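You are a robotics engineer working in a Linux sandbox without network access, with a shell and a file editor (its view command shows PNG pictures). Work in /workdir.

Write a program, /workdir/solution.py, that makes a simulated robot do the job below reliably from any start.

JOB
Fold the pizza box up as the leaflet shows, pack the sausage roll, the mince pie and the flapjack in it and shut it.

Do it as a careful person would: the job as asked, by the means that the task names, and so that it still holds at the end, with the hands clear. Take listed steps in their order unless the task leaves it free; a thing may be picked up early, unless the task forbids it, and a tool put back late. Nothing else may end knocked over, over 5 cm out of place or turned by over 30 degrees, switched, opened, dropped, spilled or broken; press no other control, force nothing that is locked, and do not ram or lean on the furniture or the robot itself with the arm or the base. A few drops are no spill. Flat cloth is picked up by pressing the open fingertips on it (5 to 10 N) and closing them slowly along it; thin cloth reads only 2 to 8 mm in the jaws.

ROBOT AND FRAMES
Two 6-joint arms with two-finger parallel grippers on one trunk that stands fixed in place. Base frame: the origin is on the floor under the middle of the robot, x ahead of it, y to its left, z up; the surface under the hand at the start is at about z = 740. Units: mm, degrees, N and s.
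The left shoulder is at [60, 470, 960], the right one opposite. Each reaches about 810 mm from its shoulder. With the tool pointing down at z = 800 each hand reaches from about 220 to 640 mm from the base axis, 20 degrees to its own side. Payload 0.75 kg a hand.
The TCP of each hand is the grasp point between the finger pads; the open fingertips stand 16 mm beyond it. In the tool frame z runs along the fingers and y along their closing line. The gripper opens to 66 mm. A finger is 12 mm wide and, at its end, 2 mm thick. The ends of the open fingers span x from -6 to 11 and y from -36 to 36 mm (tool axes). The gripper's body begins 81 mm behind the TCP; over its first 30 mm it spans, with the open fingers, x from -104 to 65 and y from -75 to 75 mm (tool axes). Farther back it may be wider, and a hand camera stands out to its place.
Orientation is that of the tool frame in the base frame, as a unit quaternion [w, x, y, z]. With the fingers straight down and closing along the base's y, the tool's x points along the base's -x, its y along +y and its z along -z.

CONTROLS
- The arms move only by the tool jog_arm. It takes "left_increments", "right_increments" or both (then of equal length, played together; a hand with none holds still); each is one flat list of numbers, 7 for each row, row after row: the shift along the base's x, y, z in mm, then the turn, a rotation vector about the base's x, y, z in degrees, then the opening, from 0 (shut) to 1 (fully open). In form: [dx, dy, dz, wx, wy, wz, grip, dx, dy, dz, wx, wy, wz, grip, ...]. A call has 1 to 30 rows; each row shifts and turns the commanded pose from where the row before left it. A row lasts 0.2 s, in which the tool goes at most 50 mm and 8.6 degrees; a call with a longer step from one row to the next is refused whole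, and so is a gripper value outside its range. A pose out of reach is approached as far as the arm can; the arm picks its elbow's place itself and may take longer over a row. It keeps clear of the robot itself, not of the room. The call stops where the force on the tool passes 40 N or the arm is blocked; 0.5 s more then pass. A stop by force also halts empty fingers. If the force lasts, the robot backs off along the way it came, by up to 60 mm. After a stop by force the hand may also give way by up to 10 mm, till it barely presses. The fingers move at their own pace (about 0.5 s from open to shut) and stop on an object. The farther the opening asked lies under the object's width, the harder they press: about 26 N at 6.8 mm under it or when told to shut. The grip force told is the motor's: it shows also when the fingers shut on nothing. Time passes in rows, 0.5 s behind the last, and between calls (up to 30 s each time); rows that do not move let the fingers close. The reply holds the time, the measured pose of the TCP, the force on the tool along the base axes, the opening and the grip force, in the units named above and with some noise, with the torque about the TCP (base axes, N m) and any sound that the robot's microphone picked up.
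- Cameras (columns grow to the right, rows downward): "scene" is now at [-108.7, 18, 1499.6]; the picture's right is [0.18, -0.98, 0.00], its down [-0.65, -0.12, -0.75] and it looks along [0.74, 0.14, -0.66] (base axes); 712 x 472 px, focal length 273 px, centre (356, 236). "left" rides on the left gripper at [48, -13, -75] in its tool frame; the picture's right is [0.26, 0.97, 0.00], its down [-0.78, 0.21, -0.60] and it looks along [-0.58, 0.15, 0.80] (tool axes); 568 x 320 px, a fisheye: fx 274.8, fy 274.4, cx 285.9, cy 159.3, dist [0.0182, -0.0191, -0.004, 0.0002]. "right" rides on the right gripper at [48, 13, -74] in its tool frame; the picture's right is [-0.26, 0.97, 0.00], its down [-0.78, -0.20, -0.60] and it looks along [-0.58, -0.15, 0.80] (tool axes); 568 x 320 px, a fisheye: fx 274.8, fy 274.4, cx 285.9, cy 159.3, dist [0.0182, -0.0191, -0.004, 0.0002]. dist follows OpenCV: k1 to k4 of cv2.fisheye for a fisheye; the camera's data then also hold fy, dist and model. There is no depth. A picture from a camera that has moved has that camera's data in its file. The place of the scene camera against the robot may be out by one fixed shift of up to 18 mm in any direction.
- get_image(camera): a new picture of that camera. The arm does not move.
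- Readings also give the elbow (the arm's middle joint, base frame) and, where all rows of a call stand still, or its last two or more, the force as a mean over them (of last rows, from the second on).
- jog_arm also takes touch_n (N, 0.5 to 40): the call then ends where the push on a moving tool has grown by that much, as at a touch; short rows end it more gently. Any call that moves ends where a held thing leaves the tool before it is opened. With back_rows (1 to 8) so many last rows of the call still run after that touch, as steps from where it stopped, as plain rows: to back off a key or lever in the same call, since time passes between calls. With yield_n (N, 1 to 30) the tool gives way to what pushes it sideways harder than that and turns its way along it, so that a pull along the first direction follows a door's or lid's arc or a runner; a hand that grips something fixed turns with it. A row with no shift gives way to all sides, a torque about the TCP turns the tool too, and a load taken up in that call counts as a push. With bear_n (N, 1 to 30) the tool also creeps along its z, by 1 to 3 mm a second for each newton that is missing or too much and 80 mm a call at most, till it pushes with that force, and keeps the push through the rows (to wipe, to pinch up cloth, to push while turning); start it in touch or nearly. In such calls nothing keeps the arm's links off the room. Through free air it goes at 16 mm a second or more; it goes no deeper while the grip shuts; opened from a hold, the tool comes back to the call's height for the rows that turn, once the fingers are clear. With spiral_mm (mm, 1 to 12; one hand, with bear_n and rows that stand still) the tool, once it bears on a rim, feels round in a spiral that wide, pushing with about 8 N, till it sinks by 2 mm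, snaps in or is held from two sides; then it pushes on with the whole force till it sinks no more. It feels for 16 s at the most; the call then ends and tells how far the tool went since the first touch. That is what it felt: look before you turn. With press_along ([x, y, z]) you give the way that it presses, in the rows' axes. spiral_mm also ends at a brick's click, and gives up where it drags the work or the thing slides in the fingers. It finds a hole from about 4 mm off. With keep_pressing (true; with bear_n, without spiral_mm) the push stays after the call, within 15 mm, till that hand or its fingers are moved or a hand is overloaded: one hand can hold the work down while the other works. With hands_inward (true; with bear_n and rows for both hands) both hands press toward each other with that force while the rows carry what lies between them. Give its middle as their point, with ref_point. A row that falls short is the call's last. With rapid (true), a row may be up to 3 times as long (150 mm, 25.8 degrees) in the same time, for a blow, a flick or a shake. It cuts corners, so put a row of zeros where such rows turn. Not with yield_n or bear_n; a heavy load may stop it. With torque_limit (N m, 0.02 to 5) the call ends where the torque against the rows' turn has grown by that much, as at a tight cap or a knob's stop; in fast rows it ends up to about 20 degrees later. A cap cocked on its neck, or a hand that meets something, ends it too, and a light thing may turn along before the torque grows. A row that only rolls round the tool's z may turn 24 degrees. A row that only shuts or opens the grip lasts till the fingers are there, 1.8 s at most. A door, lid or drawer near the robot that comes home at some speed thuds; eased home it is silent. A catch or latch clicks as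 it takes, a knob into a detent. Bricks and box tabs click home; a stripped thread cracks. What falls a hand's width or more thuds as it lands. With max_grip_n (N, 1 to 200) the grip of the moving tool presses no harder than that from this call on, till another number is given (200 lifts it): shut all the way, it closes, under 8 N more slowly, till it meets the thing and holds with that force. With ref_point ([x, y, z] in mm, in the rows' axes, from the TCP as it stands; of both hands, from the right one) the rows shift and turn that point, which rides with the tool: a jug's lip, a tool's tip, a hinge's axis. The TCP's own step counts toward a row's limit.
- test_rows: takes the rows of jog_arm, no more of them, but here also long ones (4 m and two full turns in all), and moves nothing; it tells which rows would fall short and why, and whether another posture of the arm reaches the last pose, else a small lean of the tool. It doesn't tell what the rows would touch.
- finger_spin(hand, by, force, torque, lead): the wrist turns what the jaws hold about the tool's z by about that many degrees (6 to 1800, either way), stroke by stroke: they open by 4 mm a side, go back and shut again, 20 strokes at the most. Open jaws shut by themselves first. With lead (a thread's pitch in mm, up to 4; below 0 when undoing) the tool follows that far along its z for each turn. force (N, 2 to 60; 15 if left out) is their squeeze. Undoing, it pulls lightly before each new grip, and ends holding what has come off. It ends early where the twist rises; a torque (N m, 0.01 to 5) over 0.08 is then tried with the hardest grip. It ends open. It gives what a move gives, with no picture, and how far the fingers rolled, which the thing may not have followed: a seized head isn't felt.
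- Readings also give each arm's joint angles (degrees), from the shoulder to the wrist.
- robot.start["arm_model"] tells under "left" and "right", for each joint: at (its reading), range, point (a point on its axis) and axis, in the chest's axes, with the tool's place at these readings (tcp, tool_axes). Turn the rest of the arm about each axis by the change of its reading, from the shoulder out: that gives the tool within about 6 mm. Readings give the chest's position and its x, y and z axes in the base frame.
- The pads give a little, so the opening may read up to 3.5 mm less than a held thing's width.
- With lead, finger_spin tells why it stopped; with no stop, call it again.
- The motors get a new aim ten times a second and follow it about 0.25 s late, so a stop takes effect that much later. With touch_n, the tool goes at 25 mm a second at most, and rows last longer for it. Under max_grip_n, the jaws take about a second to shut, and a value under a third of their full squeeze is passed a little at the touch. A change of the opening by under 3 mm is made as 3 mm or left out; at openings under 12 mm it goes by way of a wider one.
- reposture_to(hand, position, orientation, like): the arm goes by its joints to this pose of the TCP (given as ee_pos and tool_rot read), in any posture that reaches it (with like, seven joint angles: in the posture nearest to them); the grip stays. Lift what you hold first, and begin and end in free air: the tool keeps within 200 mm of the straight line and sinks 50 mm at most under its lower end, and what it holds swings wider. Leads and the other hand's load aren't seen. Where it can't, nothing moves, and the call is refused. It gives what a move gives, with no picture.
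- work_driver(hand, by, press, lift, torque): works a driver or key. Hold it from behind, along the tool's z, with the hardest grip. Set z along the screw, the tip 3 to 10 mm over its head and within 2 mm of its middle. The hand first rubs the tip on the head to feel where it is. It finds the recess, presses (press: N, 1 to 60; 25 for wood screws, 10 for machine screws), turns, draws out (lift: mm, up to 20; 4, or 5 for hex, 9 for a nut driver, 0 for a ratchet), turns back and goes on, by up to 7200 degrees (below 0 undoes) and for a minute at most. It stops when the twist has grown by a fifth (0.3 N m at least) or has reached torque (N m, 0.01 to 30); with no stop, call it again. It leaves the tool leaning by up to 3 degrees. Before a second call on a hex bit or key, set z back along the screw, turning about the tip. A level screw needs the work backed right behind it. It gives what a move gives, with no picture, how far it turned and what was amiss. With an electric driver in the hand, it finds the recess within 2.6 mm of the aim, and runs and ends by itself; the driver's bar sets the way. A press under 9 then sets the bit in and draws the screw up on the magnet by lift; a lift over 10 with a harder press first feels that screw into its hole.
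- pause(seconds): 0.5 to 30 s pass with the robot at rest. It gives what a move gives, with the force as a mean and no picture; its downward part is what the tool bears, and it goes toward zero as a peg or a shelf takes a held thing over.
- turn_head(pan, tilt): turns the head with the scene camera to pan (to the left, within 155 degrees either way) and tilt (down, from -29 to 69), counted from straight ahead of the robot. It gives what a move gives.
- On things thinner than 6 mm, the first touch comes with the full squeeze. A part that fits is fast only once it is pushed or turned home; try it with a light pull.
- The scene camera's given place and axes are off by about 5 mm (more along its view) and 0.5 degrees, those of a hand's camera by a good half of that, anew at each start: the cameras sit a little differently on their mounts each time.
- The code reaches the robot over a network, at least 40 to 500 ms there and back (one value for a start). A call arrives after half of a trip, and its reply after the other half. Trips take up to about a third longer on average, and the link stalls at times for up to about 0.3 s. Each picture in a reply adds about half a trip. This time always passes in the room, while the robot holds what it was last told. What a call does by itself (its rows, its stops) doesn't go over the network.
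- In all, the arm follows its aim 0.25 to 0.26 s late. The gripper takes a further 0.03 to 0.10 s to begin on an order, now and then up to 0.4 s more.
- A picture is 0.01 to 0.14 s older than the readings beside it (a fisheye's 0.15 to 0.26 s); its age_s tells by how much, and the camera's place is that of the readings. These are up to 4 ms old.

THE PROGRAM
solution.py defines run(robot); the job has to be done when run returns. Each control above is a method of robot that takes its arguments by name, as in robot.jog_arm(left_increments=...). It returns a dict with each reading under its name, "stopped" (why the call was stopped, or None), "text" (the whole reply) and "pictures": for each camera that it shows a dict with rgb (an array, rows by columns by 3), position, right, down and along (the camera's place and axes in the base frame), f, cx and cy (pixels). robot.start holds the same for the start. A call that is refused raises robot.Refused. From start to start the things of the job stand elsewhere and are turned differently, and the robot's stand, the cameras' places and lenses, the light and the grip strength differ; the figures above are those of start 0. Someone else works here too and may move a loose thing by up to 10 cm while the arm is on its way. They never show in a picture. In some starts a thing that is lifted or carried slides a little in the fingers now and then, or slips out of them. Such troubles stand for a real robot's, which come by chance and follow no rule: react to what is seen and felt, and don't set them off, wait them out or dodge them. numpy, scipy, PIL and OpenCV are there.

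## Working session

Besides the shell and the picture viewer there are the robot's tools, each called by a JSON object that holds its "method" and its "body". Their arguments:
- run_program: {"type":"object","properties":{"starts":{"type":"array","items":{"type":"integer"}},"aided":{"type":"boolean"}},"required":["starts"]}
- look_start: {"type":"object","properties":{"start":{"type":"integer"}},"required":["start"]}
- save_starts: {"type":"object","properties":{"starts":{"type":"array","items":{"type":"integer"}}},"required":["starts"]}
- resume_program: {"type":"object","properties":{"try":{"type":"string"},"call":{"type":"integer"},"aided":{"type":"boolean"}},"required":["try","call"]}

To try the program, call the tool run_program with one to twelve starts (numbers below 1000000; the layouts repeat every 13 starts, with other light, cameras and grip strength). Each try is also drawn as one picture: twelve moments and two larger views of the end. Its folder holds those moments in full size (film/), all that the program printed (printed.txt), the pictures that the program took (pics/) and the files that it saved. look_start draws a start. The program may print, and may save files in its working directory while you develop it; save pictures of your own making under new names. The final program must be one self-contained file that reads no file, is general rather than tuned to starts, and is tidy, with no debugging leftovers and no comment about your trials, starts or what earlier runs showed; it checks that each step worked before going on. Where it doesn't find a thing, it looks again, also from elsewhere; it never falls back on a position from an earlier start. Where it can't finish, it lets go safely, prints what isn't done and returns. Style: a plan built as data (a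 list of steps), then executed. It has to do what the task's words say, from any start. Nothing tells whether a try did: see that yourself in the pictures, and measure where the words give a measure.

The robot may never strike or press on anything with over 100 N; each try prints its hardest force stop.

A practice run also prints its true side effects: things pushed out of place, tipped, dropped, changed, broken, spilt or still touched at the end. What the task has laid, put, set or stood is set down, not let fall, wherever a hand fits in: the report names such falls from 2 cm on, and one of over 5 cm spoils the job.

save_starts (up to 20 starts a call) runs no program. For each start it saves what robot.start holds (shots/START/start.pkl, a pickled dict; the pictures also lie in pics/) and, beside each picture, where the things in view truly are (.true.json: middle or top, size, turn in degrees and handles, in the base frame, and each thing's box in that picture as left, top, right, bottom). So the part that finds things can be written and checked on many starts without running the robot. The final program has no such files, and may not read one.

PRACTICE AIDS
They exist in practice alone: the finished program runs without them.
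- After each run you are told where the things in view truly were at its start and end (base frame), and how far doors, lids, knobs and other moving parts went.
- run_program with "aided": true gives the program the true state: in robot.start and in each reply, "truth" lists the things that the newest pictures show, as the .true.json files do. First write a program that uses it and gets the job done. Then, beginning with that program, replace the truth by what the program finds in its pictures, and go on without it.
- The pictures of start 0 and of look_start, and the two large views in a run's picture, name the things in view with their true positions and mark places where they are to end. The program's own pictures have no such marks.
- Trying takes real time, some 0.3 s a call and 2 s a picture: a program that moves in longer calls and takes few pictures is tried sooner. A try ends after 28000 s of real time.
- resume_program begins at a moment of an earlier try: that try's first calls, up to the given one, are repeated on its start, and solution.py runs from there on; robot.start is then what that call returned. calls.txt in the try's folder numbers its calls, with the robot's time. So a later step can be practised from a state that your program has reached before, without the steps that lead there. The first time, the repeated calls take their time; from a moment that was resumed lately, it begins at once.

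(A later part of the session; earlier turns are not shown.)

```bash
cd /workdir; cat src/g_lid.py src/h_food.py src/i_shut.py src/y_plan.py
```

```text
# ---------------------------------------------------------------- leaflet 6 to 8: back wall, wings, flap
# The lid's `slope` is the sum of the back wall's and the lid's creases: 0 lying flat, 180 shut.

LID_SPOT, SHUT_SPOT = vec(385, 27, 0), vec(360, -25, -10)
FRONT_GRIP, FRONT_AXES = vec(0, 82.7, 14), tool(0, 10)
OVER_LID = {"left": To(vec(0, 170, 170), tool(-90, 25), OPEN), "right": To(vec(-90, -290, 230), tool(50, 20), OPEN)}


def lid_now(rig):
    return rig.belief["back"], rig.belief["back"] + rig.belief["lid"]


def on_lid(back, slope, distance):
    """The point on the lid's middle line at a distance from its hinge."""
    return vec(0, -86.6, CARD / 2) + 45.1 * swing(-Y, back)[0] + distance * swing(-Y, slope)[0]


def drawn_back(to, distance):
    return To(to.tip - distance * to.R[:, 2], to.R, to.width, to.push)


def lid_views(rig):
    return OVER_LID if rig.belief["back"] > 10 else OVER_TRAY


def grip_front(rig):
    rig.travel("left", To(FRONT_GRIP + 80 * Z, FRONT_AXES, 40))
    rig.move(left=[To(FRONT_GRIP), To(width=0), wait(), To(push=-12 * Z, rows=2)], grip=200)
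    if not 5 < rig.width("left") < 12:
        raise Trouble("the front wall is not in the fingers")


def free_front(rig):
    rig.move(left=[To(push=ZERO), To(width=40), wait(), To(FRONT_GRIP + 90 * Z)])


def slide_tray(rig, spot):
    """Slide the tray over the table by its front wall."""
    rig.travel("right", To(*rig.local(vec(330, -420, 1000), tool(50, 20)), OPEN))
    grip_front(rig)
    rig.move(left=[To(push=ZERO), *slid(rig, spot, FRONT_GRIP, FRONT_AXES), wait()])
    rig.belief.expect("box", spot, vec(8, 8, 4))
    free_front(rig)
    rig.look(lid_views(rig))


def raise_back(rig):
    """Tip the tray so that a finger gets under the lid's end, stand the lid up on the back wall and hold it there."""
    R, edge = tool(0, 10, 25), vec(0, 88, 0)

    def behind(back, bend, distance=177, force=0):
        inward = swing(-Y, back + bend)[1]
        return finger(on_lid(back, back + bend, distance) - 2 * inward, R, -Y, push=force * inward)

    def tipped(angle, force):
        return To(edge + rot(X, -angle) @ (FRONT_GRIP - edge), rot(X, -angle) @ FRONT_AXES, push=-force * Z, rows=3)

    start = max(8, lid_now(rig)[1] - 8)
    rig.travel("right", To(behind(start, 0, 235).tip + 100 * Z, R, OPEN))
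    grip_front(rig)
    rig.move(left=tipped(12 if start < 15 else 0, 3))
    rig.move(right=[behind(start - 1, 0, 230), wait(), behind(start, 0, 173)])
    rig.move(left=[tipped(0, 3), To(push=-15 * Z)])
    rig.move(right=[*(behind(0.9 * a, 0.1 * a, 175, 1) for a in np.arange(start + 5, 97, 5)),
                    behind(87, 20, force=1), behind(88, 27, force=1)])
    rig.hold(30)
    rig.move(right=[*(behind(40 + 48 * k, 10 + 17 * k) for k in np.linspace(0.9, 0, 8)),
                    behind(45, 0, 240), behind(50, 0, 255)])
    free_front(rig)
    rig.look(OVER_LID, {"back": (15, 55), "lid": (10, 10)})


def wing_grip(s, back, slope, bend, width, slant=12, distance=120, push=ZERO):
    """Fingers that come down along the lid and hold a wing, bent by `bend`, by its faces."""
    along, inward = swing(-Y, slope)
    c, sn = cs(bend)
    wing, normal = s * c * X + sn * inward, c * inward - s * sn * X
    R = frame(-cs(slant)[0] * along - cs(slant)[1] * wing, normal, wing)
    return To(on_lid(back, slope, distance) + 77 * s * X + 21 * wing, R, width, push)


def pinch(rig, hand, name):
    rig.move(**{hand: [To(width=0), wait()]})
    if rig.width(hand) < 0.8:
        raise Trouble(f"the fingers missed the {name}")


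def fold_wing(rig, side):
    name, (back, slope) = side + " wing", lid_now(rig)

    def grip(bend, width=0):
        return wing_grip(SIDES[side], back, slope, bend, width)

    rig.travel("right", drawn_back(grip(60, OPEN), 120))
    grip_front(rig)
    rig.move(right=[drawn_back(grip(40, OPEN), 70), wait(), grip(40, OPEN)])
    pinch(rig, "right", name)
    rig.move(right=[*map(grip, np.linspace(50, 115, 8)), wait(3), *map(grip, (100, 85, 60)), To(width=40), wait(),
                    drawn_back(grip(60, 40), 120)])
    free_front(rig)
    rig.look(OVER_LID, {name: (15, 60)})


def fold_flap(rig):
    back, slope = lid_now(rig)

    def grip(bend, width=0, lower=0.0):
        spot = on_lid(back - 0.6 * lower, slope - lower, 162.3) + 14 * swing(-Y, slope - lower + bend)[0]
        return To(spot, tool(0, 5, 90 - slope + lower - bend), width)

    start = rig.belief["flap"]
    rig.travel("right", drawn_back(grip(start, OPEN), 90))
    grip_front(rig)
    rig.move(right=grip(start, OPEN))
    pinch(rig, "right", "flap")
    rig.move(right=[grip(a, 0, a / 115 * (slope - 35)) for a in np.linspace(start + 10, 115, 12)]
             + [grip(90, 0, slope - 40), grip(60, 0, -5), To(width=40), wait(), drawn_back(grip(60, 40), 70)])
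    free_front(rig)
    rig.look(OVER_LID, {"flap": (15, 60), "back": (back, back)})


def crease_flap(rig):
    """Pinch the flap flat against the lid for a while, so that it stays bent past square and finds its way in."""
    rest_back, rest = lid_now(rig)

    def astride(slope, skew, width=OPEN, push=0.0, pull=0.0, bias=0.0):
        """One finger on the lid's outside, the other on the flap's, their closing line `skew` off the lid's normal."""
        along, inward = swing(-Y, slope)
        back = np.interp(slope, (rest - 20, rest, 100), (rest_back - 18, rest_back, 87))
        closing = cs(skew)[1] * along + cs(skew)[0] * inward
        return To(on_lid(back, slope, 134) - 1.5 * inward + width / 2 * closing, tool(0, 5, 90 - slope + skew + bias),
                  width, push * inward + pull * along)

    def squeezed(bend):
        c, s = cs(bend)
        gap = vec(28 + 27 * c + 1.5 * s, 1.5 + 27 * s - 1.5 * c)
        slope, push, bias = (np.interp(bend, (100, 170), ends) for ends in ((100, 85), (1.2, 0.5), (0, 12)))
        return astride(slope, min(np.degrees(np.arctan2(*gap)), 90 - bend / 2), np.hypot(*gap), push,
                       np.interp(bend, (70, 120), (0, 1.5)), bias)

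    low = rest - 8
    rig.travel("right", drawn_back(astride(low, low - 38), 80))
    grip_front(rig)
    rig.move(right=[astride(a, a - 38, push=1.5 * (a - low) / (100 - low)) for a in np.linspace(low, 100, 12)]
             + [wait(), *map(squeezed, range(55, 177, 5))])
    pinch(rig, "right", "flap")
    rig.hold(30)
    rig.move(right=[astride(85, np.interp(w, (10, OPEN), (0, 45)), w) for w in np.linspace(12, OPEN, 10)]
             + [astride(a, a - 40) for a in np.linspace(85, low, 6)] + [drawn_back(astride(low, low - 40), 80)])
    free_front(rig)
    rig.look(OVER_LID, {"flap": (60, 105), "back": (rest_back, rest_back), "lid": (15, 15)})
# ---------------------------------------------------------------- packing

@dataclass
class Bake:
    """`rim` is the height of the outline that is seen from above; `spot` is its place in the box."""
    name: str
    length: float
    width: float
    rim: float
    spot: np.ndarray
    lean: float

    @property
    def round(self):
        return self.length == self.width

    def outline(self, turn):
        """Points on the outline, from the middle of the foot, and its direction there."""
        if self.round:
            c, s = cs(np.arange(0, 360, 9))
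            points, along = self.width / 2 * np.c_[c, s], np.c_[-s, c]
        else:
            half = vec(self.length, self.width) / 2
            corners = half * [(1, 1), (-1, 1), (-1, -1), (1, -1)]
            sides = np.roll(corners, -1, 0) - corners
            points = np.vstack([corners + k * sides for k in np.linspace(0.12, 0.88, 10)])
            along = np.tile(unit(sides), (10, 1))
        R = rot(Z, turn)[:, :2]
        return points @ R.T + self.rim * Z, along @ R.T

    def predict(self, picture, place):
        points, along = self.outline(place[3])
        pixels, normals, slope = picture.project_edges(place[:3] + points, along)
        return pixels, normals, np.c_[slope, np.radians(np.cross(points, slope) @ Z)]

    def fit(self, pictures, place, doubt):
        """Fit the place (x, y and z of the foot, turn)."""
        return fit_edges(pictures, self.predict, place, np.diag(vec(doubt, doubt, 2.5, doubt) ** 2))


BAKES = [Bake("sausage roll", 80, 38, 13, vec(31, -32, CARD), 20),
         Bake("mince pie", 55, 55, 21, vec(0, 36, CARD), 10),
         Bake("flapjack", 70, 36, 19, vec(-31, -32, CARD), 20)]
SLATE = TABLE + 8
SOFT_GRIP = 4


def over(rig, bake, place, height):
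    """The left hand's open fingers astride a bake, at a height over its foot."""
    toward = np.degrees(np.arctan2(*(place[:3] - SHOULDER["left"])[1::-1]))
    heading = toward if bake.round else toward + wrap(place[3] - toward, 180)
    return To(*rig.local(place[:3] + height * Z, tool(heading, bake.lean)), OPEN)


def inspect(rig, bake, place, doubt, scene=()):
    """Where the left hand's camera sees this bake near a place, or None."""
    rig.hold(0.6)
    pictures = [rig.picture("left", card_only=False), *scene]
    fits = {other.name: other.fit(pictures, place, doubt) for other in BAKES}
    own = fits[bake.name]
    return own.state if own.share > 0.7 and own.score == max(fit.score for fit in fits.values()) else None


def find_bake(rig, bake):
    """Search the table from the head, then check the likeliest places from close above."""
    park(rig, "left")
    rig.hold(0.6)
    scene = rig.picture("scene", card_only=False)
    spots = np.mgrid[220:680:4, -100:540:4, SLATE:SLATE + 1].reshape(3, -1).T
    scores, turns = scene.search(bake.outline, spots, [0] if bake.round else range(0, 180, 10), 1.0)
    for x, y, turn in best_places(spots, scores, turns, 4, 45):
        place = vec(x, y, SLATE, turn)
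        view = over(rig, bake, place, 100)
        if rig.reaches("left", view):
            rig.travel("left", view)
            place = inspect(rig, bake, place, 8, [scene])
            if place is not None:
                return place
    raise Trouble(f"the {bake.name} is not seen")


def pack(rig, bake):
    """Take a bake softly, carry it low over the front wall and set it down in its place."""
    place = find_bake(rig, bake)
    rig.move(left=[over(rig, bake, place, 42), wait()])
    place = inspect(rig, bake, place, 3)
    if place is None:
        raise Trouble(f"the {bake.name} has moved")
    grasp = over(rig, bake, place, 6)
    rig.move(left=[To(grasp.tip + 20 * Z, grasp.R), wait(), To(grasp.tip, rows=3), wait()])
    rig.move(left=[To(width=0), wait(6)], grip=SOFT_GRIP)
    R, down = tool(-90, bake.lean), bake.spot + 5 * Z
    for path in ([To(grasp.tip + 36 * Z, rows=4)], [To(vec(down[0], 150, 48), R, rows=6)],
                 [To(vec(down[0], 140, 66), rows=2), To(vec(*down[:2], 66), rows=5), wait()],
                 [To(down + 15 * Z, rows=4), wait(), To(down, rows=3), wait()]):
        if abs(rig.width("left") + 3 - bake.width) > 7:
            raise Trouble(f"the {bake.name} is not in the fingers")
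        rig.move(left=path, step=20)
    rig.move(left=[To(width=min(OPEN, rig.width("left") + 10)), wait(3), To(down + 95 * Z, rows=4)])
    rig.move(left=To(width=OPEN, rows=2), grip=200)
    origin, axes = rig.belief.box_frame()
    place = inspect(rig, bake, vec(*origin + axes @ bake.spot, rig.belief["box"][2] + 90), 8)
    if place is not None:
        rig.packed[bake.name] = axes.T @ (place[:3] - origin)
# ---------------------------------------------------------------- leaflet 9: shutting

OVER_SHUT = {"left": To(vec(-20, 190, 150), tool(-80, 20), OPEN), "right": To(vec(-90, -170, 190), tool(50, 15), OPEN)}


def tuck_wings(rig):
    """Lower the lid while the left hand holds the near wing in and the right presses on the far one and the lid."""
    rest_back, rest = lid_now(rig)

    def back(slope):
        return np.interp(slope, (rest, 108), (rest_back, 90))

    def spring(slope):
        """The force that holds the lid down."""
        return np.interp(slope, (55, 95, 180), (0, 1.5, 7.8)) * swing(-Y, slope)[1]

    def far(slope, bend, push=ZERO, clear=0, lift=0):
        along, inward = swing(-Y, slope)
        (c, s), (cr, sr) = cs(bend), cs(24)
        ck, sk = cs(np.interp(slope, (30, 110, 160), (82, 30, -20)))
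        R = frame(ck * (cr * inward - sr * X) - sk * along, cr * X + sr * inward, -along)
        spot = on_lid(back(slope), slope, 118) + (77 + 24 * c / s) * X + (24 - lift) * inward
        return finger(spot + (1.5 + clear) * (s * X - c * inward), R, X, push=push)

    def near(slope, bend, width=0, push=ZERO):
        return wing_grip(-1, back(slope), slope, bend, width, 32, 122, push)

    upright, start = max(86, rest), far(rest, 57, clear=8, lift=35)
    rig.travel("right", To(start.tip + 110 * swing(-Y, rest)[0], start.R, OPEN))
    rig.travel("left", drawn_back(near(upright, 57, 44), 110))
    rig.move(right=[start, wait(), *(far(a, 57, 0.6 * spring(a), 4) for a in np.linspace(rest, upright, 6)), wait()])
    rig.move(left=[drawn_back(near(upright, 57, 44), 50), wait(), near(upright, 57, 44), wait()])
    pinch(rig, "left", "near wing")
    left, right = [], []
    for slope in np.arange(upright + 2, 145, 2):
        bend = np.interp(slope, (upright, 124, 134, 144), (57, 100, 100, 92))
        squeeze = 0.12 * (bend - 57) * X
        rearward = -np.interp(slope, (86, 95, 120, 150), (0, 2.5, 2.5, 0)) * swing(-Y, slope)[0]
        left.append(near(slope, bend, 0, 0.3 * spring(slope) + rearward + squeeze))
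        right.append(far(slope, bend, 0.7 * spring(slope) - squeeze))
    rig.move(left=left, right=right)
    away = drawn_back(near(144, 90, 7), 45)
    rig.move(left=[near(144, 90, 7), wait(), away, To(away.tip + vec(-20, 50, 10))],
             right=[far(144, 100, spring(144), 8), wait(3)])
    rig.move(right=[*(far(a, 100, 0.8 * spring(a), 8) for a in (147, 150, 153, 156, 156)),
                    far(156, 100, 0.5 * spring(156), 10, -2), To(far(156, 100, clear=25).tip + 45 * Z, push=ZERO)])
    for name, angle in (("back", 90), ("near wing", 87), ("far wing", 87)):
        rig.belief.expect(name, angle, 3)
    rig.look(OVER_SHUT, {"lid": (10, 70)})


def press_lid(rig):
    """Press the lid home; its flap slides in behind the front wall."""
    R, slope = tool(-90, 20), lid_now(rig)[1]

    def on_top(slope, force):
        inward = swing(-Y, slope)[1]
        return To(on_lid(90, slope, 135) - 3 * inward, R, 40, force * inward)

    rig.travel("left", To(on_top(slope - 15, 0).tip + 40 * Z, R, 40))
    rig.move(left=[on_top(slope - 15, 0), wait(), *(on_top(a, 5) for a in np.arange(slope - 10, 170, 4)),
                   *(on_top(a, 9) for a in (171, 174, 177, 180)), wait(4)])
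    rig.lift("left")
    rig.look(OVER_SHUT, {"lid": (60, 90)})
# ---------------------------------------------------------------- the plan

@dataclass
class Step:
    name: str
    act: callable
    done: callable
    args: tuple = ()
    tries: int = 3


def bent(name, angle):
    return lambda rig: rig.belief[name] >= angle


def placed(spot):
    return lambda rig: is_at(rig, spot)


def packed(bake):
    return lambda rig: bake.name in rig.packed


def calibrated(doubt, *hands):
    return lambda rig: max(rig.belief.doubt(hand) for hand in hands) < doubt


PLAN = [
    Step("find the blank", find_blank, lambda rig: rig.belief.doubt("box") < 6),
    Step("slide the blank into reach", drag_blank, placed(TRAY_SPOT), (TRAY_SPOT,), 4),
    Step("calibrate the arms on it", calibrate, calibrated(0.7, *HANDS)),
    Step("prise the near side up", prise_side, bent("near side", 10), tries=5),
    Step("fold the near side", fold_side, bent("near side", 78), ("near",)),
    Step("start the far side's crease", tip_far_side, bent("far side", 10)),
    Step("fold the far side", fold_side, bent("far side", 74), ("far",)),
    Step("fold the near front ear in", fold_ear, bent("near front ear", 62), ("near", "front")),
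    Step("fold the far front ear in", fold_ear, bent("far front ear", 62), ("far", "front")),
    Step("start the front wall's crease", tip_front, bent("front", 6)),
    Step("fold the front wall up", raise_front, bent("front", 30)),
    Step("roll the inner wall over the ears and lock it", lock_front, bent("inner", 85)),
    Step("slide the tray to the left", slide_tray, placed(LID_SPOT), (LID_SPOT,)),
    Step("fold the near back ear in", fold_ear, bent("near back ear", 70), ("near", "back")),
    Step("fold the far back ear in", fold_ear, bent("far back ear", 70), ("far", "back")),
    Step("fold the back wall up", raise_back, bent("back", 32)),
    Step("fold the far wing in", fold_wing, bent("far wing", 48), ("far",)),
    Step("fold the near wing in", fold_wing, bent("near wing", 48), ("near",)),
    Step("fold the flap in", fold_flap, bent("flap", 45)),
    Step("crease the flap past square", crease_flap, bent("flap", 95)),
    *(Step(f"pack the {bake.name}", pack, packed(bake), (bake,), 4) for bake in BAKES),
    Step("slide the box back", slide_tray, placed(SHUT_SPOT), (SHUT_SPOT,)),
    Step("lower the lid with its wings inside", tuck_wings, bent("lid", 55)),
    Step("press the lid shut", press_lid, bent("lid", 86)),
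]


def let_go(rig):
    """Open the fingers and take both hands straight up."""
    for hand, arm in rig.arms.items():
        tip, R = rig.pose(hand)
        arm.restart(rig.reply)
        try:
            rig.move(**{hand: [To(width=min(OPEN, rig.width(hand) + 20), rows=3), wait(),
                               To(tip + max(20, 130 - tip[2]) * Z)]}, grip=200)
        except Trouble as trouble:
            print(f"The {hand} hand did not get clear: {trouble}")


def carry_out(rig, step):
    for _ in range(step.tries):
        if step.done(rig):
            return True
        try:
            step.act(rig, *step.args)
        except Trouble as trouble:
            print(f"{step.name}: {trouble}")
            let_go(rig)
    return step.done(rig)


def run(robot):
    rig = Rig(robot)
    for number, step in enumerate(PLAN):
        if not carry_out(rig, step):
            let_go(rig)
            print("Not done:", "; ".join(step.name for step in PLAN[number:]))
            return
    print("Done: the box is folded, packed and shut.")
```

```bash
cd /workdir; cat dev/build.py dev/hook.py dev/lib.py dev/dry2.py dev/dv.py; ls runs | tail -20
```

```text
"build.py final | build.py [first last] [run call] ; extra code from stdin if piped"
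import sys,glob,pickle,base64,select
src='\n\n'.join(open(f).read().rstrip('\n')+'\n' for f in sorted(glob.glob('/workdir/src/[a-y]_*.py')))
a=sys.argv[1:]
if a[:1]!=['final']:
    src+=open('/workdir/dev/hook.py').read()
    if len(a)>=2: src+='FIRST=%s;LAST=%s\n'%(a[0],a[1])
    if len(a)>=4:
        d=pickle.load(open(glob.glob('/workdir/runs/%s*'%a[2])[0]+'/out.pkl','rb'));src+='RESUME=%r\n'%base64.b64encode(d['snaps'][int(a[3])])
    if a[-1:]==['-']: src+=sys.stdin.read()
open('/workdir/solution.py','w').write(src);compile(src,'s','exec')

# ======== dev only
import pickle,sys,io,base64,copy,traceback
np.set_printoptions(precision=1,suppress=True,linewidth=200)
TN={'front':'front wall','top':'wall top','inner':'inner wall','back':'back wall','lid':'lid','flap':'lid flap','near side':'right side','far side':'left side','near front ear':'right front ear','far front ear':'left front ear','near back ear':'right back ear','far back ear':'left back ear','near wing':'right lid wing','far wing':'left lid wing'}
AB={n:''.join(w[0] for w in n.split()) if ' ' in n else n[:2] for n in TN}
class D: n=0;truth={};log=[];looks=[];snaps={};moves=[];pics=[];fresh=set();prev={};heard=''
def L(*a): D.log.append(' '.join(str(x) for x in a))
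def tnow(n): return D.truth.get('pizza box '+TN[n],{}).get('now')
def tang(all=False):
    out=[]
    for n in TN:
        v=tnow(n)
        if v is not None and D.truth['pizza box '+TN[n]]['t']==D.tn and (abs(v-D.prev.get(n,0))>=2.5 or all and abs(v)>=2): out.append('%s=%.0f'%(AB[n],v));D.prev[n]=v
    return ' '.join(out)
def tbox():
    b=D.truth.get('pizza box')
    if not b: return vec(0,0,0,0)
    y=wrap(b['yaw']-180)
    for k in('front wall','back wall'):
        t=D.truth.get('pizza box '+k)
        if t and t['t']==b['t']: y+=wrap(np.degrees(np.arctan2(t['axis'][1],t['axis'][0]))-y,180)/2;break
    return vec(*b['centre'][:2],y,b.get('tilt',0))
D.tn=0;D.b0=vec(0,0,0,0);D.shift=None
_call,_move,_look,_update,_pic=Rig.call,Rig.move,Rig.look,Belief.update,Rig.picture
def where():
    f=sys._getframe(2);names=[]
    while f and f.f_code.co_name not in('carry_out','run','exp'):
        if f.f_code.co_name not in('move_','look_','call_','update_','<lambda>'): names.append(f.f_code.co_name)
        f=f.f_back
    return '<'.join(n[:9] for n in names[:2])
def call_(s,c,**k):
    D.n+=1
    try: r=_call(s,c,**k)
    except Trouble as e: L('#%d REFUSED'%D.n,c,e);raise
    if 'truth' in r:
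        D.tn=D.n
        for t in r['truth']: D.truth[t['name']]=dict(t,t=D.n)
    ex=[l for l in r['text'].split('\n') if l.strip() and not l.startswith(('t:','left_','right_','chest','head pan','left joints allow','right joints allow','stops so far','taken'))]
    if ex: L('  #%d'%D.n,' / '.join(ex)[:220])
    if c in('jog_arm','reposture_to','pause'): D.moves.append(dict(n=D.n,c=c,**{h:dict(q=read_joints(r,h),qa=a.joints.copy(),way=a.way.copy(),cmd=a.commanded,push=a.push,F=r[h+'_force']) for h,a in s.arms.items()}))
    if c=='pause' and k['seconds']>5: L('#%d held'%D.n,tang())
    return r
def move_(s,step=30,grip=None,**p):
    try: _move(s,step,grip,**p)
    finally:
        w=where();B=s.belief.box_frame()[1];d=tbox()-D.b0;a=tang()
        if not w.startswith(('travel','lift')):
          for h in p:
            t=s.pose(h)[0];arm=s.arms[h];i=lambda v:','.join('%.0f'%x for x in v)
            L('#%d'%D.n,w,h[0],'(%s) e(%s) F(%s) w%.1f'%(i(t),i(t-s.local(arm.tip,arm.R)[0]),i(B.T@vec(*s.reply[h+'_force'])),s.width(h)),'b(%s)'%i(d) if np.abs(d).max()>2.5 else '',a);a=''
        elif a: L('#%d'%D.n,w,a)
def pic_(s,cam,card_only=True):
    p=_pic(s,cam,card_only);p.reply={k:v for k,v in s.reply.items() if k not in('pictures','truth','text')};p.n=D.n
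    import cv2
    p.rec=dict(cam=cam,n=D.n,data={k:v for k,v in p.data.items() if k!='rgb'},png=cv2.imencode('.png',np.ascontiguousarray(p.data['rgb']))[1],reply=p.reply,state=s.belief.state.copy(),truth={k:v for k,v in D.truth.items() if v['t']==D.n});D.pics.append(p.rec);return p
def update_(s,pics,g):
    pre=(s.state.copy(),s.covariance.copy());D.fits=[]
    ok=_update(s,pics,g);f=max(D.fits,key=lambda f:f.score)
    fresh={n:tnow(n) for n in TN if tnow(n) is not None and D.truth['pizza box '+TN[n]]['t']>=pics[0].n};tb=tbox();D.b0=tb
    D.looks.append(dict(n=D.n,pics=[p.n for p in pics],pre=pre,guesses=g,post=(f.state.copy(),f.covariance.copy()),ok=ok,truth=fresh,box=tb,where=where()))
    est=dict(zip(CREASES,f.state[BENDS]));d=f.state[:3]-tb[:3]
    L('#%d LOOK'%D.n,where(),'ok' if ok else 'BAD','%.0f%%/%d'%(f.share*100,f.count),f.state[:3].round(),'d',d,' '.join('%s=%.0f/%s'%(AB[n],v,'%.0f'%fresh[n] if n in fresh else '~%.0f'%(tnow(n) or 0)) for n,v in est.items() if n in g or abs(v-fresh.get(n,v))>5))
    return ok
_fe=fit_edges;D.fits=[]
def fit_edges(*a): f=_fe(*a);D.fits.append(f);return f
_inspect=inspect
def inspect(rig,bake,place,doubt,scene=()):
    D.fits=[];r=_inspect(rig,bake,place,doubt,scene);f=D.fits[[b.name for b in BAKES].index(bake.name)];t=D.truth.get(bake.name);off=rig.belief['box'][:2]-tbox()[:2]
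    L('#%d INSPECT'%D.n,bake.name,'ok' if r is not None else 'BAD',['%.0f%%'%(f.share*100) for f in D.fits],f.state.round(),'from',(f.state-place).round(),'err',None if not t else vec(*(f.state[:2]-off-t['centre'][:2]),f.state[2]-t['foot_top_z'][0],wrap(f.state[3]-t['yaw'],180)),'tilt',t and t.get('tilt'));return r
Rig.call,Rig.move,Belief.update,Rig.picture=call_,move_,update_,pic_
def snap(rig):
    D.snaps[D.n]=pickle.dumps(dict(state=rig.belief.state,cov=rig.belief.covariance,arms={h:{k:v for k,v in a.__dict__.items() if k!='belief'} for h,a in rig.arms.items()},extra={k:v for k,v in rig.__dict__.items() if k not in('robot','reply','belief','arms')},reply={k:v for k,v in rig.reply.items() if k not in('pictures','truth')},n=D.n,truth=D.truth))
def restore(rig,b):
    d=pickle.loads(base64.b64decode(b));rig.belief.state,rig.belief.covariance=d['state'],d['cov'];rig.__dict__.update(d['extra']);rig.reply=d['reply'];D.n=d['n'];D.truth=d['truth'];D.b0=tbox()
    for h,a in rig.arms.items(): a.__dict__.update(d['arms'][h])
_carry=carry_out
def carry_out(rig,step):
    n0=D.n;cnt=[0];act=step.act
    def counted(*a): cnt[0]+=1;return act(*a)
    L('== #%d %s t=%s'%(D.n,step.name,rig.reply.get('t')));snap(rig);step=copy.copy(step);step.act=counted
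    ok=_carry(rig,step);D.sum.append('%s%s'%(cnt[0],'' if ok else 'X'));return ok
_run=run;D.sum=[];_print=print
def print(*a): L('PRINT',*a)
RESUME=None;FIRST=0;LAST=None
_init=Rig.__init__
def init_(s,robot):
    if RESUME: robot.start=dict(pickle.loads(base64.b64decode(RESUME))['reply'],**{k:v for k,v in robot.start.items() if k!='text'})
    _init(s,robot);D.rig=s
    if RESUME: restore(s,RESUME)
Rig.__init__=init_
def run(robot):
    global PLAN
    PLAN=PLAN[FIRST:LAST]
    try:
        if 'exp' in globals(): exp(Rig(robot))
        else: _run(robot)
    except Exception: L(traceback.format_exc());_print('CRASH',traceback.format_exc()[-300:])
    finally:
        L('== #%d end t=%s'%(D.n,D.rig.reply.get('t')),tang(True));snap(D.rig);_print(' '.join(D.sum))
        open('log.txt','w').write('\n'.join(D.log)+'\n');pickle.dump(dict(looks=D.looks,snaps=D.snaps,moves=D.moves,pics=D.pics),open('out.pkl','wb'))
import sys,pickle,glob,time
sys.path.insert(0,'/workdir/dev')
for _f in sorted(glob.glob('/workdir/src/[a-y]_*.py')): exec(compile(open(_f).read(),_f,'exec'))
import dv
np.set_printoptions(precision=2,suppress=True,linewidth=190)
def overlay(b,pic,state=None,scale=1):
    state=b.state if state is None else state
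    px,n,J=b.predict(pic,state);im=np.ascontiguousarray(pic.data['rgb']).copy()
    im=cv2.resize(im,None,fx=scale,fy=scale,interpolation=cv2.INTER_CUBIC)
    use=pic.sample(pic.clear,px[:,None])[:,0]>.99
    if use.any():
        off,st=pic.edges(px[use],n[use],3);h=(st*np.exp(-.5*(off/.9)**2)).sum(1)>.15
        for p,g in zip(px[use],h):
            x,y=np.round((p+.5)*scale-.5).astype(int);im[y:y+1,x:x+1]=(0,160,0) if g else (0,0,255)
            if scale>1: im[y:y+2,x:x+2]=(0,160,0) if g else (0,0,255)
    if pic.camera=='scene':
        u,v=(pic.project(b.box_frame(state)[0]+[0,-50,30])*scale).astype(int);H,W=320*scale//2,568*scale//2
        im=cv2.resize(np.pad(im,((H,H),(W,W),(0,0)))[v+H//2:v+H//2+H,u+W//2:u+W//2+W],(568*scale,320*scale),interpolation=cv2.INTER_NEAREST)
        return im
    return im[::-1,::-1]
def show(ims,cols=2,s=1):
    from PIL import Image
    ims=list(ims)
    while len(ims)%cols: ims.append(0*ims[0])
    m=Image.fromarray(np.vstack([np.hstack(ims[i:i+cols]) for i in range(0,len(ims),cols)]));m.resize((int(m.width*s),int(m.height*s)),Image.LANCZOS).save('/workdir/pics/m.png')

def load(run):
    return pickle.load(open(glob.glob('/workdir/runs/%s*/out.pkl'%run)[0],'rb'))
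def mkpic(rec,card_only=True):
    return Picture(rec['cam'],dict(rec['data'],rgb=cv2.imdecode(rec['png'],1)),rec['reply'],card_only)
exec(open('/workdir/dev/lib.py').read())
class Fake:
    class Refused(Exception): pass
    def __init__(s):
        s.q={h:inverse(h,vec(350,-200*MIRROR[h],1000),tool(0)) for h in HANDS};s.p={h:forward(h,s.q[h]) for h in HANDS};s.w={h:66 for h in HANDS};s.t=0;s.start=s.rep();s.reset()
    def reset(s): s.st={h:[999,999,0,0,0] for h in HANDS}
    def rep(s):
        r=dict(stopped=None,text='',heard='click, click',t=s.t)
        for h in HANDS:
            p,R=s.p[h];x,y,z,w=Rotation.from_matrix(R).as_quat();r.update({h+'_ee_pos':p,h+'_tool_rot':[w,x,y,z],h+'_joint angles':np.insert(s.q[h],2,0),h+'_width':max(s.w[h],s.minw),h+'_force':[0,0,20],h+'_ft_torque':[0,-.3,0]})
        return r
    minw=2
    def go(s,h,p,R,jump=False,like=None):
        q=inverse(h,p,R,s.q[h] if like is None else like)
        if q is None: print('   cmd unreachable',h,p);return
        st=s.st[h];m=np.minimum(q-LOWEST,HIGHEST-q)
        if m.min()<st[0]: st[0]=m.min();st[4]=m.argmin()+1
        st[1]=min(st[1],q[4]);st[3]=max(st[3],np.linalg.norm(p-199.75*R[:,2]-SHOULDER[h]))
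        if not jump: st[2]=max(st[2],np.abs(q-s.q[h]).max())
        s.q[h]=q;s.p[h]=p,R
    def jog_arm(s,**k):
        for h in HANDS:
            rows=np.reshape(k.get(h+'_increments',[]),(-1,7));s.t+=len(rows)*.2
            for r in rows: s.go(h,s.p[h][0]+r[:3],from_rotvec(r[3:6])@s.p[h][1]);s.w[h]=r[6]*66
        return s.rep()
    def reposture_to(s,hand,position,orientation,like):
        w,x,y,z=orientation;s.go(hand,vec(*position),Rotation.from_quat([x,y,z,w]).as_matrix(),True,np.delete(like,2));s.t+=2;return s.rep()
    def pause(s,seconds): s.t+=seconds;return s.rep()
    def turn_head(s,**k): return s.rep()
def look(s,views,changed=None,shift=6):
    for h,to in views.items():
        if to is None: continue
        if s.reaches(h,to): s.travel(h,to)
        else: print('   view unreachable',h,to.tip)
    for n,(lo,hi) in (changed or {}).items(): s.belief.expect(n,TYP.get(n,hi),1)
TYP={'near front ear':90,'back':44,'lid':13,'near wing':57,'far wing':57,'flap':57}
Rig.look=look;Rig.locate=lambda *a:True;Rig.picture=lambda *a:None
def find_bake(rig,bake):
    p=vec(*{'s':(470,212),'m':(487,295),'f':(505,378)}[bake.name[0]],748,-10);rig.travel('left',over(rig,bake,p,100));rig.robot.minw=bake.width-3;return p
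def inspect(rig,bake,place,*a): return place
_gf=grip_front
def grip_front(rig): rig.robot.minw=8;_gf(rig)
if __name__=='__main__':
    a=[float(x) for x in sys.argv[1:]];f=Fake();rig=Rig(f);rig.belief.expect('box',a[:3] or (430,-50,10),1)
    if 'dry_setup' in globals(): dry_setup(rig)
    for i,step in enumerate(PLAN):
        f.reset()
        if step.act is press_lid: rig.belief.expect('lid',68,1)
        try: step.act(rig,*step.args)
        except Trouble as e: print('   TROUBLE',e)
        print(i,step.name[:30].ljust(30),'t%.0f'%f.t,*['%s: lim %.0f(j%d) q5 %.0f step %.0f reach %.0f'%(h[0],v[0],v[4],*v[1:4]) for h,v in f.st.items() if v[0]<999])
import json,pickle,numpy as np,cv2
from PIL import Image
from scipy.spatial.transform import Rotation as Rot
np.set_printoptions(precision=2,suppress=True,linewidth=160)
def project(p,X):
    d=X-p['position']; x=d@p['right'];y=d@p['down'];z=d@p['along']
    if p.get('model')=='fisheye':
        r=np.hypot(x,y)+1e-9; th=np.arctan2(r,z);k=p['dist'];t2=th*th
        s=th*(1+t2*(k[0]+t2*(k[1]+t2*(k[2]+t2*k[3]))))/r
        return np.stack([p['cx']+p['f']*x*s,p['cy']+p['fy']*y*s],-1)
    return np.stack([p['cx']+p['f']*x/z,p['cy']+p['f']*y/z],-1)
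def truth(i):
    t={}
    for c in ['scene','left','right']:
        for th in json.load(open(f'/workdir/shots/{i}/pics/000_{c}.true.json'))['things']: t[th['name']]=th
    return t
def boxpose(t):
    b=t['pizza box']; c=np.array(b['centre']);y=np.radians(b['yaw']-180);num=0;den=0
    for n,th in t.items():
        if 'pivot' in th and 'ear' not in n and 'wing' not in n:
            d=(np.array(th['pivot'])-c)[:2]; a=np.arctan2(d[1],d[0])-y; a=(a+np.pi/4)%(np.pi/2)-np.pi/4
            num+=a*(d@d);den+=d@d
    return c,y+num/den
def rectify(p,c,y,ur=(-150,150),vr=(-350,200),s=2,z=743):
    v,u=np.meshgrid(np.arange(vr[1],vr[0],-1/s),np.arange(ur[1],ur[0],-1/s))
    X=np.stack([c[0]+u*np.cos(y)-v*np.sin(y),c[1]+u*np.sin(y)+v*np.cos(y),0*u+z],-1)
    q=project(p,X).astype(np.float32)
    return cv2.remap(p['rgb'],q[...,0],q[...,1],cv2.INTER_CUBIC)
052_start4
053_start4
054_start4
055_start4
056_start0
056_start1
056_start10
056_start11
056_start2
056_start3
056_start4
056_start5
056_start6
056_start7
056_start8
056_start9
057_start0
057_start4
057_start6
057_start9
```

```bash
cd /workdir; python dev/build.py 0 None; cat dev/t1.py | head -40; nproc; free -g
```

```text
exec(open('dev/lib.py').read())
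print({n:fold_up({k:(90 if k==n else 0) for k in CREASES})[n][0][:,2].round() @ vec(*PANELS[n].normals[0],0) for n in CREASES})
for s in range(13):
    st=pickle.load(open(f'shots/{s}/start.pkl','rb'));c,y=dv.boxpose(dv.truth(s))
    b=Belief();pic=Picture('scene',st['pictures']['scene'],st);t=time.time();g=b.search(pic);t1=time.time();res=[]
    for p in g:
        b.expect('box',p,[10,10,3]);f=b.fit([pic]);res.append(f)
    f=max(res,key=lambda f:f.score)
    print(s,'%.1f %.1f'%(t1-t,time.time()-t1),f.state[:3]-[c[0],c[1],wrap(np.degrees(y))],[round(r.score) for r in res],'%.2f'%f.hits.mean(),len(f.hits),g[0])
2
               total        used        free      shared  buff/cache   available
Mem:               3           0           3           0           0           3
Swap:              0           0           0
```

{"method": "run_program", "body": {"starts": [4,0,6], "aided": true}}

```text
start 4: the program ran to its end; ended at 372 s after 254 calls; force stops 3, the hardest at 47 N; side effects: none; picture: runs/058_start4/film.png
truly, at the start (base frame, mm): pizza box middle [397.0, -62.0, 742.0], turned 180.0 degrees; sausage roll middle [317.0, 378.0, 759.0], turned -167.0 degrees; pizza box inside top [397.0, -63.0, 743.0], turned 180.0 degrees; mince pie middle [330.0, 294.0, 759.0], turned -171.0 degrees; flapjack middle [343.0, 210.0, 757.0], turned -176.0 degrees; pizza box right front ear middle [294.0, 51.0, 742.0], turned to 0.0 degrees (shut 90.0, open 0.0); pizza box right side middle [293.0, -61.0, 742.0], turned to -0.0 degrees (shut 90.0, open 0.0); pizza box front wall middle [398.0, 48.0, 742.0], turned to -0.0 degrees (shut 90.0, open 0.0); pizza box wall top middle [398.0, 74.0, 742.0], turned to 0.0 degrees (shut 90.0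, open 0.0); pizza box inner wall middle [398.0, 99.0, 742.0], turned to 0.0 degrees (shut 90.0, open 0.0); slate board middle [330.0, 294.0, 744.0], turned -171.0 degrees; pizza box right back ear middle [293.0, -170.0, 742.0], turned to -0.0 degrees (shut 90.0, open 0.0); pizza box back wall middle [397.0, -171.0, 742.0], turned to -0.0 degrees (shut 90.0, open 0.0); pizza box left front ear middle [502.0, 49.0, 742.0], turned to 0.0 degrees (shut 90.0, open 0.0); pizza box left side middle [501.0, -62.0, 742.0], turned to -0.0 degrees (shut 90.0, open 0.0); pizza box left back ear middle [501.0, -171.0, 742.0], turned to -0.0 degrees (shut 90.0, open 0.0)
truly, at the end (base frame, mm): pizza box middle [419.0, -82.0, 742.0], turned -179.0 degrees; sausage roll middle [317.0, 378.0, 759.0], turned -167.0 degrees; pizza box inside top [419.0, -84.0, 743.0], turned -179.0 degrees; mince pie middle [330.0, 294.0, 759.0], turned -171.0 degrees; flapjack middle [343.0, 210.0, 757.0], turned -176.0 degrees; pizza box right side middle [334.0, -83.0, 764.0], turned to 82.8 degrees (shut 90.0, open 0.0); pizza box right back ear middle [336.0, -192.0, 764.0], turned to -0.7 degrees (shut 90.0, open 0.0); pizza box left side middle [523.0, -81.0, 743.0], turned to 3.1 degrees (shut 90.0, open 0.0); pizza box left front ear middle [521.0, 31.0, 743.0], turned to 1.2 degrees (shut 90.0, open 0.0); pizza box front wall middle [417.0, 27.0, 742.0], turned to 0.5 degrees (shut 90.0, open 0.0); pizza box right front ear middle [332.0, 28.0, 764.0], turned to -0.8 degrees (shut 90.0, open 0.0); pizza box back wall middle [420.0, -191.0, 742.0], turned to -0.0 degrees (shut 90.0, open 0.0); pizza box wall top middle [417.0, 53.0, 742.0], turned to -0.1 degrees (shut 90.0, open 0.0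); pizza box inner wall middle [416.0, 78.0, 742.0], turned to -0.0 degrees (shut 90.0, open 0.0); pizza box left back ear middle [524.0, -189.0, 743.0], turned to 0.1 degrees (shut 90.0, open 0.0); pizza box right lid wing middle [328.0, -300.0, 742.0], turned to 0.1 degrees (shut 90.0, open 0.0)
truly, parts that move: pizza box right front ear turns from 90 (shut) to 0 (open) degrees: 0 at the start, -9.2 to 0 on the way, -0.8 at the end; pizza box right side turns from 90 (shut) to 0 (open) degrees: -0 at the start, -0 to 138.8 on the way, 82.8 at the end; pizza box front wall turns from 90 (shut) to 0 (open) degrees: -0 at the start, -0 to 0.9 on the way, 0.5 at the end; pizza box wall top turns from 90 (shut) to 0 (open) degrees: 0 at the start, -0.1 to 0 on the way, -0.1 at the end; pizza box inner wall turns from 90 (shut) to 0 (open) degrees: 0 at the start, 0 to 0 on the way, -0 at the end; pizza box right back ear turns from 90 (shut) to 0 (open) degrees: -0 at the start, -9.2 to -0 on the way, -0.7 at the end; pizza box back wall turns from 90 (shut) to 0 (open) degrees: -0 at the start, -0.9 to 0.1 on the way, -0 at the end; pizza box left front ear turns from 90 (shut) to 0 (open) degrees: 0 at the start, 0 to 1.3 on the way, 1.2 at the end
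1 0 3 1 1 3X

start 0: the program ran to its end; ended at 103 s after 65 calls; force stops 0; side effects: none; picture: runs/058_start0/film.png
truly, at the start (base frame, mm): pizza box middle [434.0, -53.0, 742.0], turned 168.0 degrees; sausage roll middle [470.0, 212.0, 759.0], turned -8.0 degrees; pizza box inside top [434.0, -55.0, 743.0], turned 168.0 degrees; mince pie middle [487.0, 295.0, 759.0], turned -12.0 degrees; flapjack middle [505.0, 378.0, 757.0], turned -17.0 degrees; slate board middle [487.0, 295.0, 744.0], turned -12.0 degrees; pizza box right side middle [332.0, -31.0, 742.0], turned to -0.0 degrees (shut 90.0, open 0.0); pizza box right back ear middle [310.0, -137.0, 742.0], turned to -0.0 degrees (shut 90.0, open 0.0); pizza box back wall middle [411.0, -160.0, 742.0], turned to -0.0 degrees (shut 90.0, open 0.0); pizza box right front ear middle [356.0, 78.0, 742.0], turned to -0.0 degrees (shut 90.0, open 0.0); pizza box right lid wing middle [296.0, -244.0, 741.0], turned to 0.0 degrees (shut 90.0, open 0.0); pizza box front wall middle [458.0, 54.0, 742.0], turned to -0.0 degrees (shut 90.0, open 0.0); pizza box inner wall middle [469.0, 104.0, 742.0], turned to 0.0 degrees (shut 90.0, open 0.0); pizza box lid middle [389.0, -261.0, 741.0], turned to 0.0 degrees (shut 90.0, open 0.0); pizza box left side middle [536.0, -75.0, 742.0], turned to -0.0 degrees (shut 90.0, open 0.0); pizza box left back ear middle [513.0, -181.0, 742.0], turned to -0.0 degrees (shut 90.0, open 0.0)
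truly, at the end (base frame, mm): pizza box middle [412.0, -55.0, 742.0], turned 171.0 degrees; sausage roll middle [470.0, 212.0, 759.0], turned -8.0 degrees; pizza box inside top [412.0, -57.0, 743.0], turned 171.0 degrees; mince pie middle [487.0, 295.0, 759.0], turned -12.0 degrees; flapjack middle [505.0, 378.0, 757.0], turned -17.0 degrees; pizza box inner wall middle [437.0, 104.0, 742.0], turned to -0.0 degrees (shut 90.0, open 0.0); pizza box wall top middle [433.0, 78.0, 742.0], turned to -0.0 degrees (shut 90.0, open 0.0); pizza box lid middle [380.0, -266.0, 741.0], turned to -0.0 degrees (shut 90.0, open 0.0); pizza box back wall middle [396.0, -163.0, 742.0], turned to 0.0 degrees (shut 90.0, open 0.0); pizza box front wall middle [429.0, 53.0, 742.0], turned to 0.0 degrees (shut 90.0, open 0.0); pizza box left lid wing middle [473.0, -283.0, 742.0], turned to 0.0 degrees (shut 90.0, open 0.0); pizza box right front ear middle [327.0, 71.0, 742.0], turned to 0.0 degrees (shut 90.0, open 0.0); pizza box left back ear middle [499.0, -178.0, 742.0], turned to 0.0 degrees (shut 90.0, open 0.0); pizza box right lid wing middle [286.0, -254.0, 742.0], turned to 0.0 degrees (shut 90.0, open 0.0); pizza box right back ear middle [293.0, -147.0, 742.0], turned to 0.0 degrees (shut 90.0, open 0.0); pizza box lid flap middle [365.0, -364.0, 742.0], turned to 0.0 degrees (shut 90.0, open 0.0)
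truly, parts that move: pizza box right side turns from 90 (shut) to 0 (open) degrees: -0 at the start, -0 to -0 on the way, 0 at the end; pizza box right back ear turns from 90 (shut) to 0 (open) degrees: -0 at the start, -0 to -0 on the way, 0 at the end; pizza box back wall turns from 90 (shut) to 0 (open) degrees: -0 at the start, -0 to -0 on the way, 0 at the end; pizza box right front ear turns from 90 (shut) to 0 (open) degrees: -0 at the start, -0 to -0 on the way, 0 at the end; pizza box right lid wing turns from 90 (shut) to 0 (open) degrees: 0 at the start, 0 to 0 on the way, 0 at the end; pizza box front wall turns from 90 (shut) to 0 (open) degrees: -0 at the start, -0 to -0 on the way, 0 at the end; pizza box inner wall turns from 90 (shut) to 0 (open) degrees: 0 at the start, 0 to 0 on the way, -0 at the end; pizza box lid turns from 90 (shut) to 0 (open) degrees: 0 at the start, 0 to 0 on the way, -0 at the end
1 4X

start 6: the program ran to its end; ended at 83 s after 63 calls; force stops 0; side effects: none; picture: runs/058_start6/film.png
truly, at the start (base frame, mm): pizza box middle [453.0, -45.0, 742.0], turned -166.0 degrees; sausage roll middle [341.0, 336.0, 759.0], turned -112.0 degrees; pizza box inside top [453.0, -47.0, 743.0], turned -166.0 degrees; mince pie middle [417.0, 298.0, 759.0], turned -116.0 degrees; flapjack middle [493.0, 260.0, 757.0], turned -121.0 degrees; slate board middle [417.0, 298.0, 744.0], turned -116.0 degrees; pizza box right side middle [352.0, -70.0, 742.0], turned to -0.0 degrees (shut 90.0, open 0.0); pizza box right front ear middle [326.0, 39.0, 742.0], turned to 0.0 degrees (shut 90.0, open 0.0); pizza box inner wall middle [415.0, 111.0, 742.0], turned to 0.0 degrees (shut 90.0, open 0.0); pizza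 box right back ear middle [377.0, -175.0, 742.0], turned to -0.0 degrees (shut 90.0, open 0.0); pizza box wall top middle [421.0, 86.0, 742.0], turned to 0.0 degrees (shut 90.0, open 0.0); pizza box front wall middle [427.0, 61.0, 742.0], turned to -0.0 degrees (shut 90.0, open 0.0); pizza box left front ear middle [528.0, 88.0, 742.0], turned to 0.0 degrees (shut 90.0, open 0.0); pizza box back wall middle [479.0, -151.0, 742.0], turned to -0.0 degrees (shut 90.0, open 0.0); pizza box left side middle [554.0, -21.0, 742.0], turned to -0.0 degrees (shut 90.0, open 0.0); pizza box right lid wing middle [412.0, -278.0, 741.0], turned to 0.0 degrees (shut 90.0, open 0.0)
truly, at the end (base frame, mm): pizza box middle [382.0, -66.0, 742.0], turned -171.0 degrees; sausage roll middle [341.0, 336.0, 759.0], turned -112.0 degrees; pizza box inside top [382.0, -68.0, 743.0], turned -171.0 degrees; mince pie middle [417.0, 298.0, 759.0], turned -116.0 degrees; flapjack middle [493.0, 260.0, 757.0], turned -121.0 degrees; pizza box back wall middle [400.0, -174.0, 742.0], turned to 0.0 degrees (shut 90.0, open 0.0); pizza box lid middle [417.0, -277.0, 741.0], turned to -0.0 degrees (shut 90.0, open 0.0); pizza box inner wall middle [356.0, 92.0, 742.0], turned to -0.0 degrees (shut 90.0, open 0.0); pizza box wall top middle [360.0, 67.0, 742.0], turned to 0.0 degrees (shut 90.0, open 0.0); pizza box front wall middle [364.0, 42.0, 742.0], turned to 0.0 degrees (shut 90.0, open 0.0); pizza box right lid wing middle [324.0, -295.0, 742.0], turned to 0.0 degrees (shut 90.0, open 0.0); pizza box right back ear middle [297.0, -190.0, 742.0], turned to 0.0 degrees (shut 90.0, open 0.0); pizza box left front ear middle [467.0, 61.0, 742.0], turned to 0.0 degrees (shut 90.0, open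 0.0); pizza box left lid wing middle [510.0, -264.0, 742.0], turned to 0.0 degrees (shut 90.0, open 0.0); pizza box left back ear middle [502.0, -156.0, 742.0], turned to 0.0 degrees (shut 90.0, open 0.0); pizza box lid flap middle [433.0, -375.0, 741.0], turned to 0.0 degrees (shut 90.0, open 0.0)
truly, parts that move: pizza box right side turns from 90 (shut) to 0 (open) degrees: -0 at the start, -0 to -0 on the way, 0 at the end; pizza box right front ear turns from 90 (shut) to 0 (open) degrees: 0 at the start, 0 to 0 on the way, 0 at the end; pizza box inner wall turns from 90 (shut) to 0 (open) degrees: 0 at the start, 0 to 0 on the way, -0 at the end; pizza box right back ear turns from 90 (shut) to 0 (open) degrees: -0 at the start, -0 to -0 on the way, 0 at the end; pizza box wall top turns from 90 (shut) to 0 (open) degrees: 0 at the start, 0 to 0 on the way, 0 at the end; pizza box front wall turns from 90 (shut) to 0 (open) degrees: -0 at the start, -0 to -0 on the way, 0 at the end; pizza box left front ear turns from 90 (shut) to 0 (open) degrees: 0 at the start, 0 to 0 on the way, 0 at the end; pizza box back wall turns from 90 (shut) to 0 (open) degrees: -0 at the start, -0 to -0 on the way, 0 at the end
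1 4X
```

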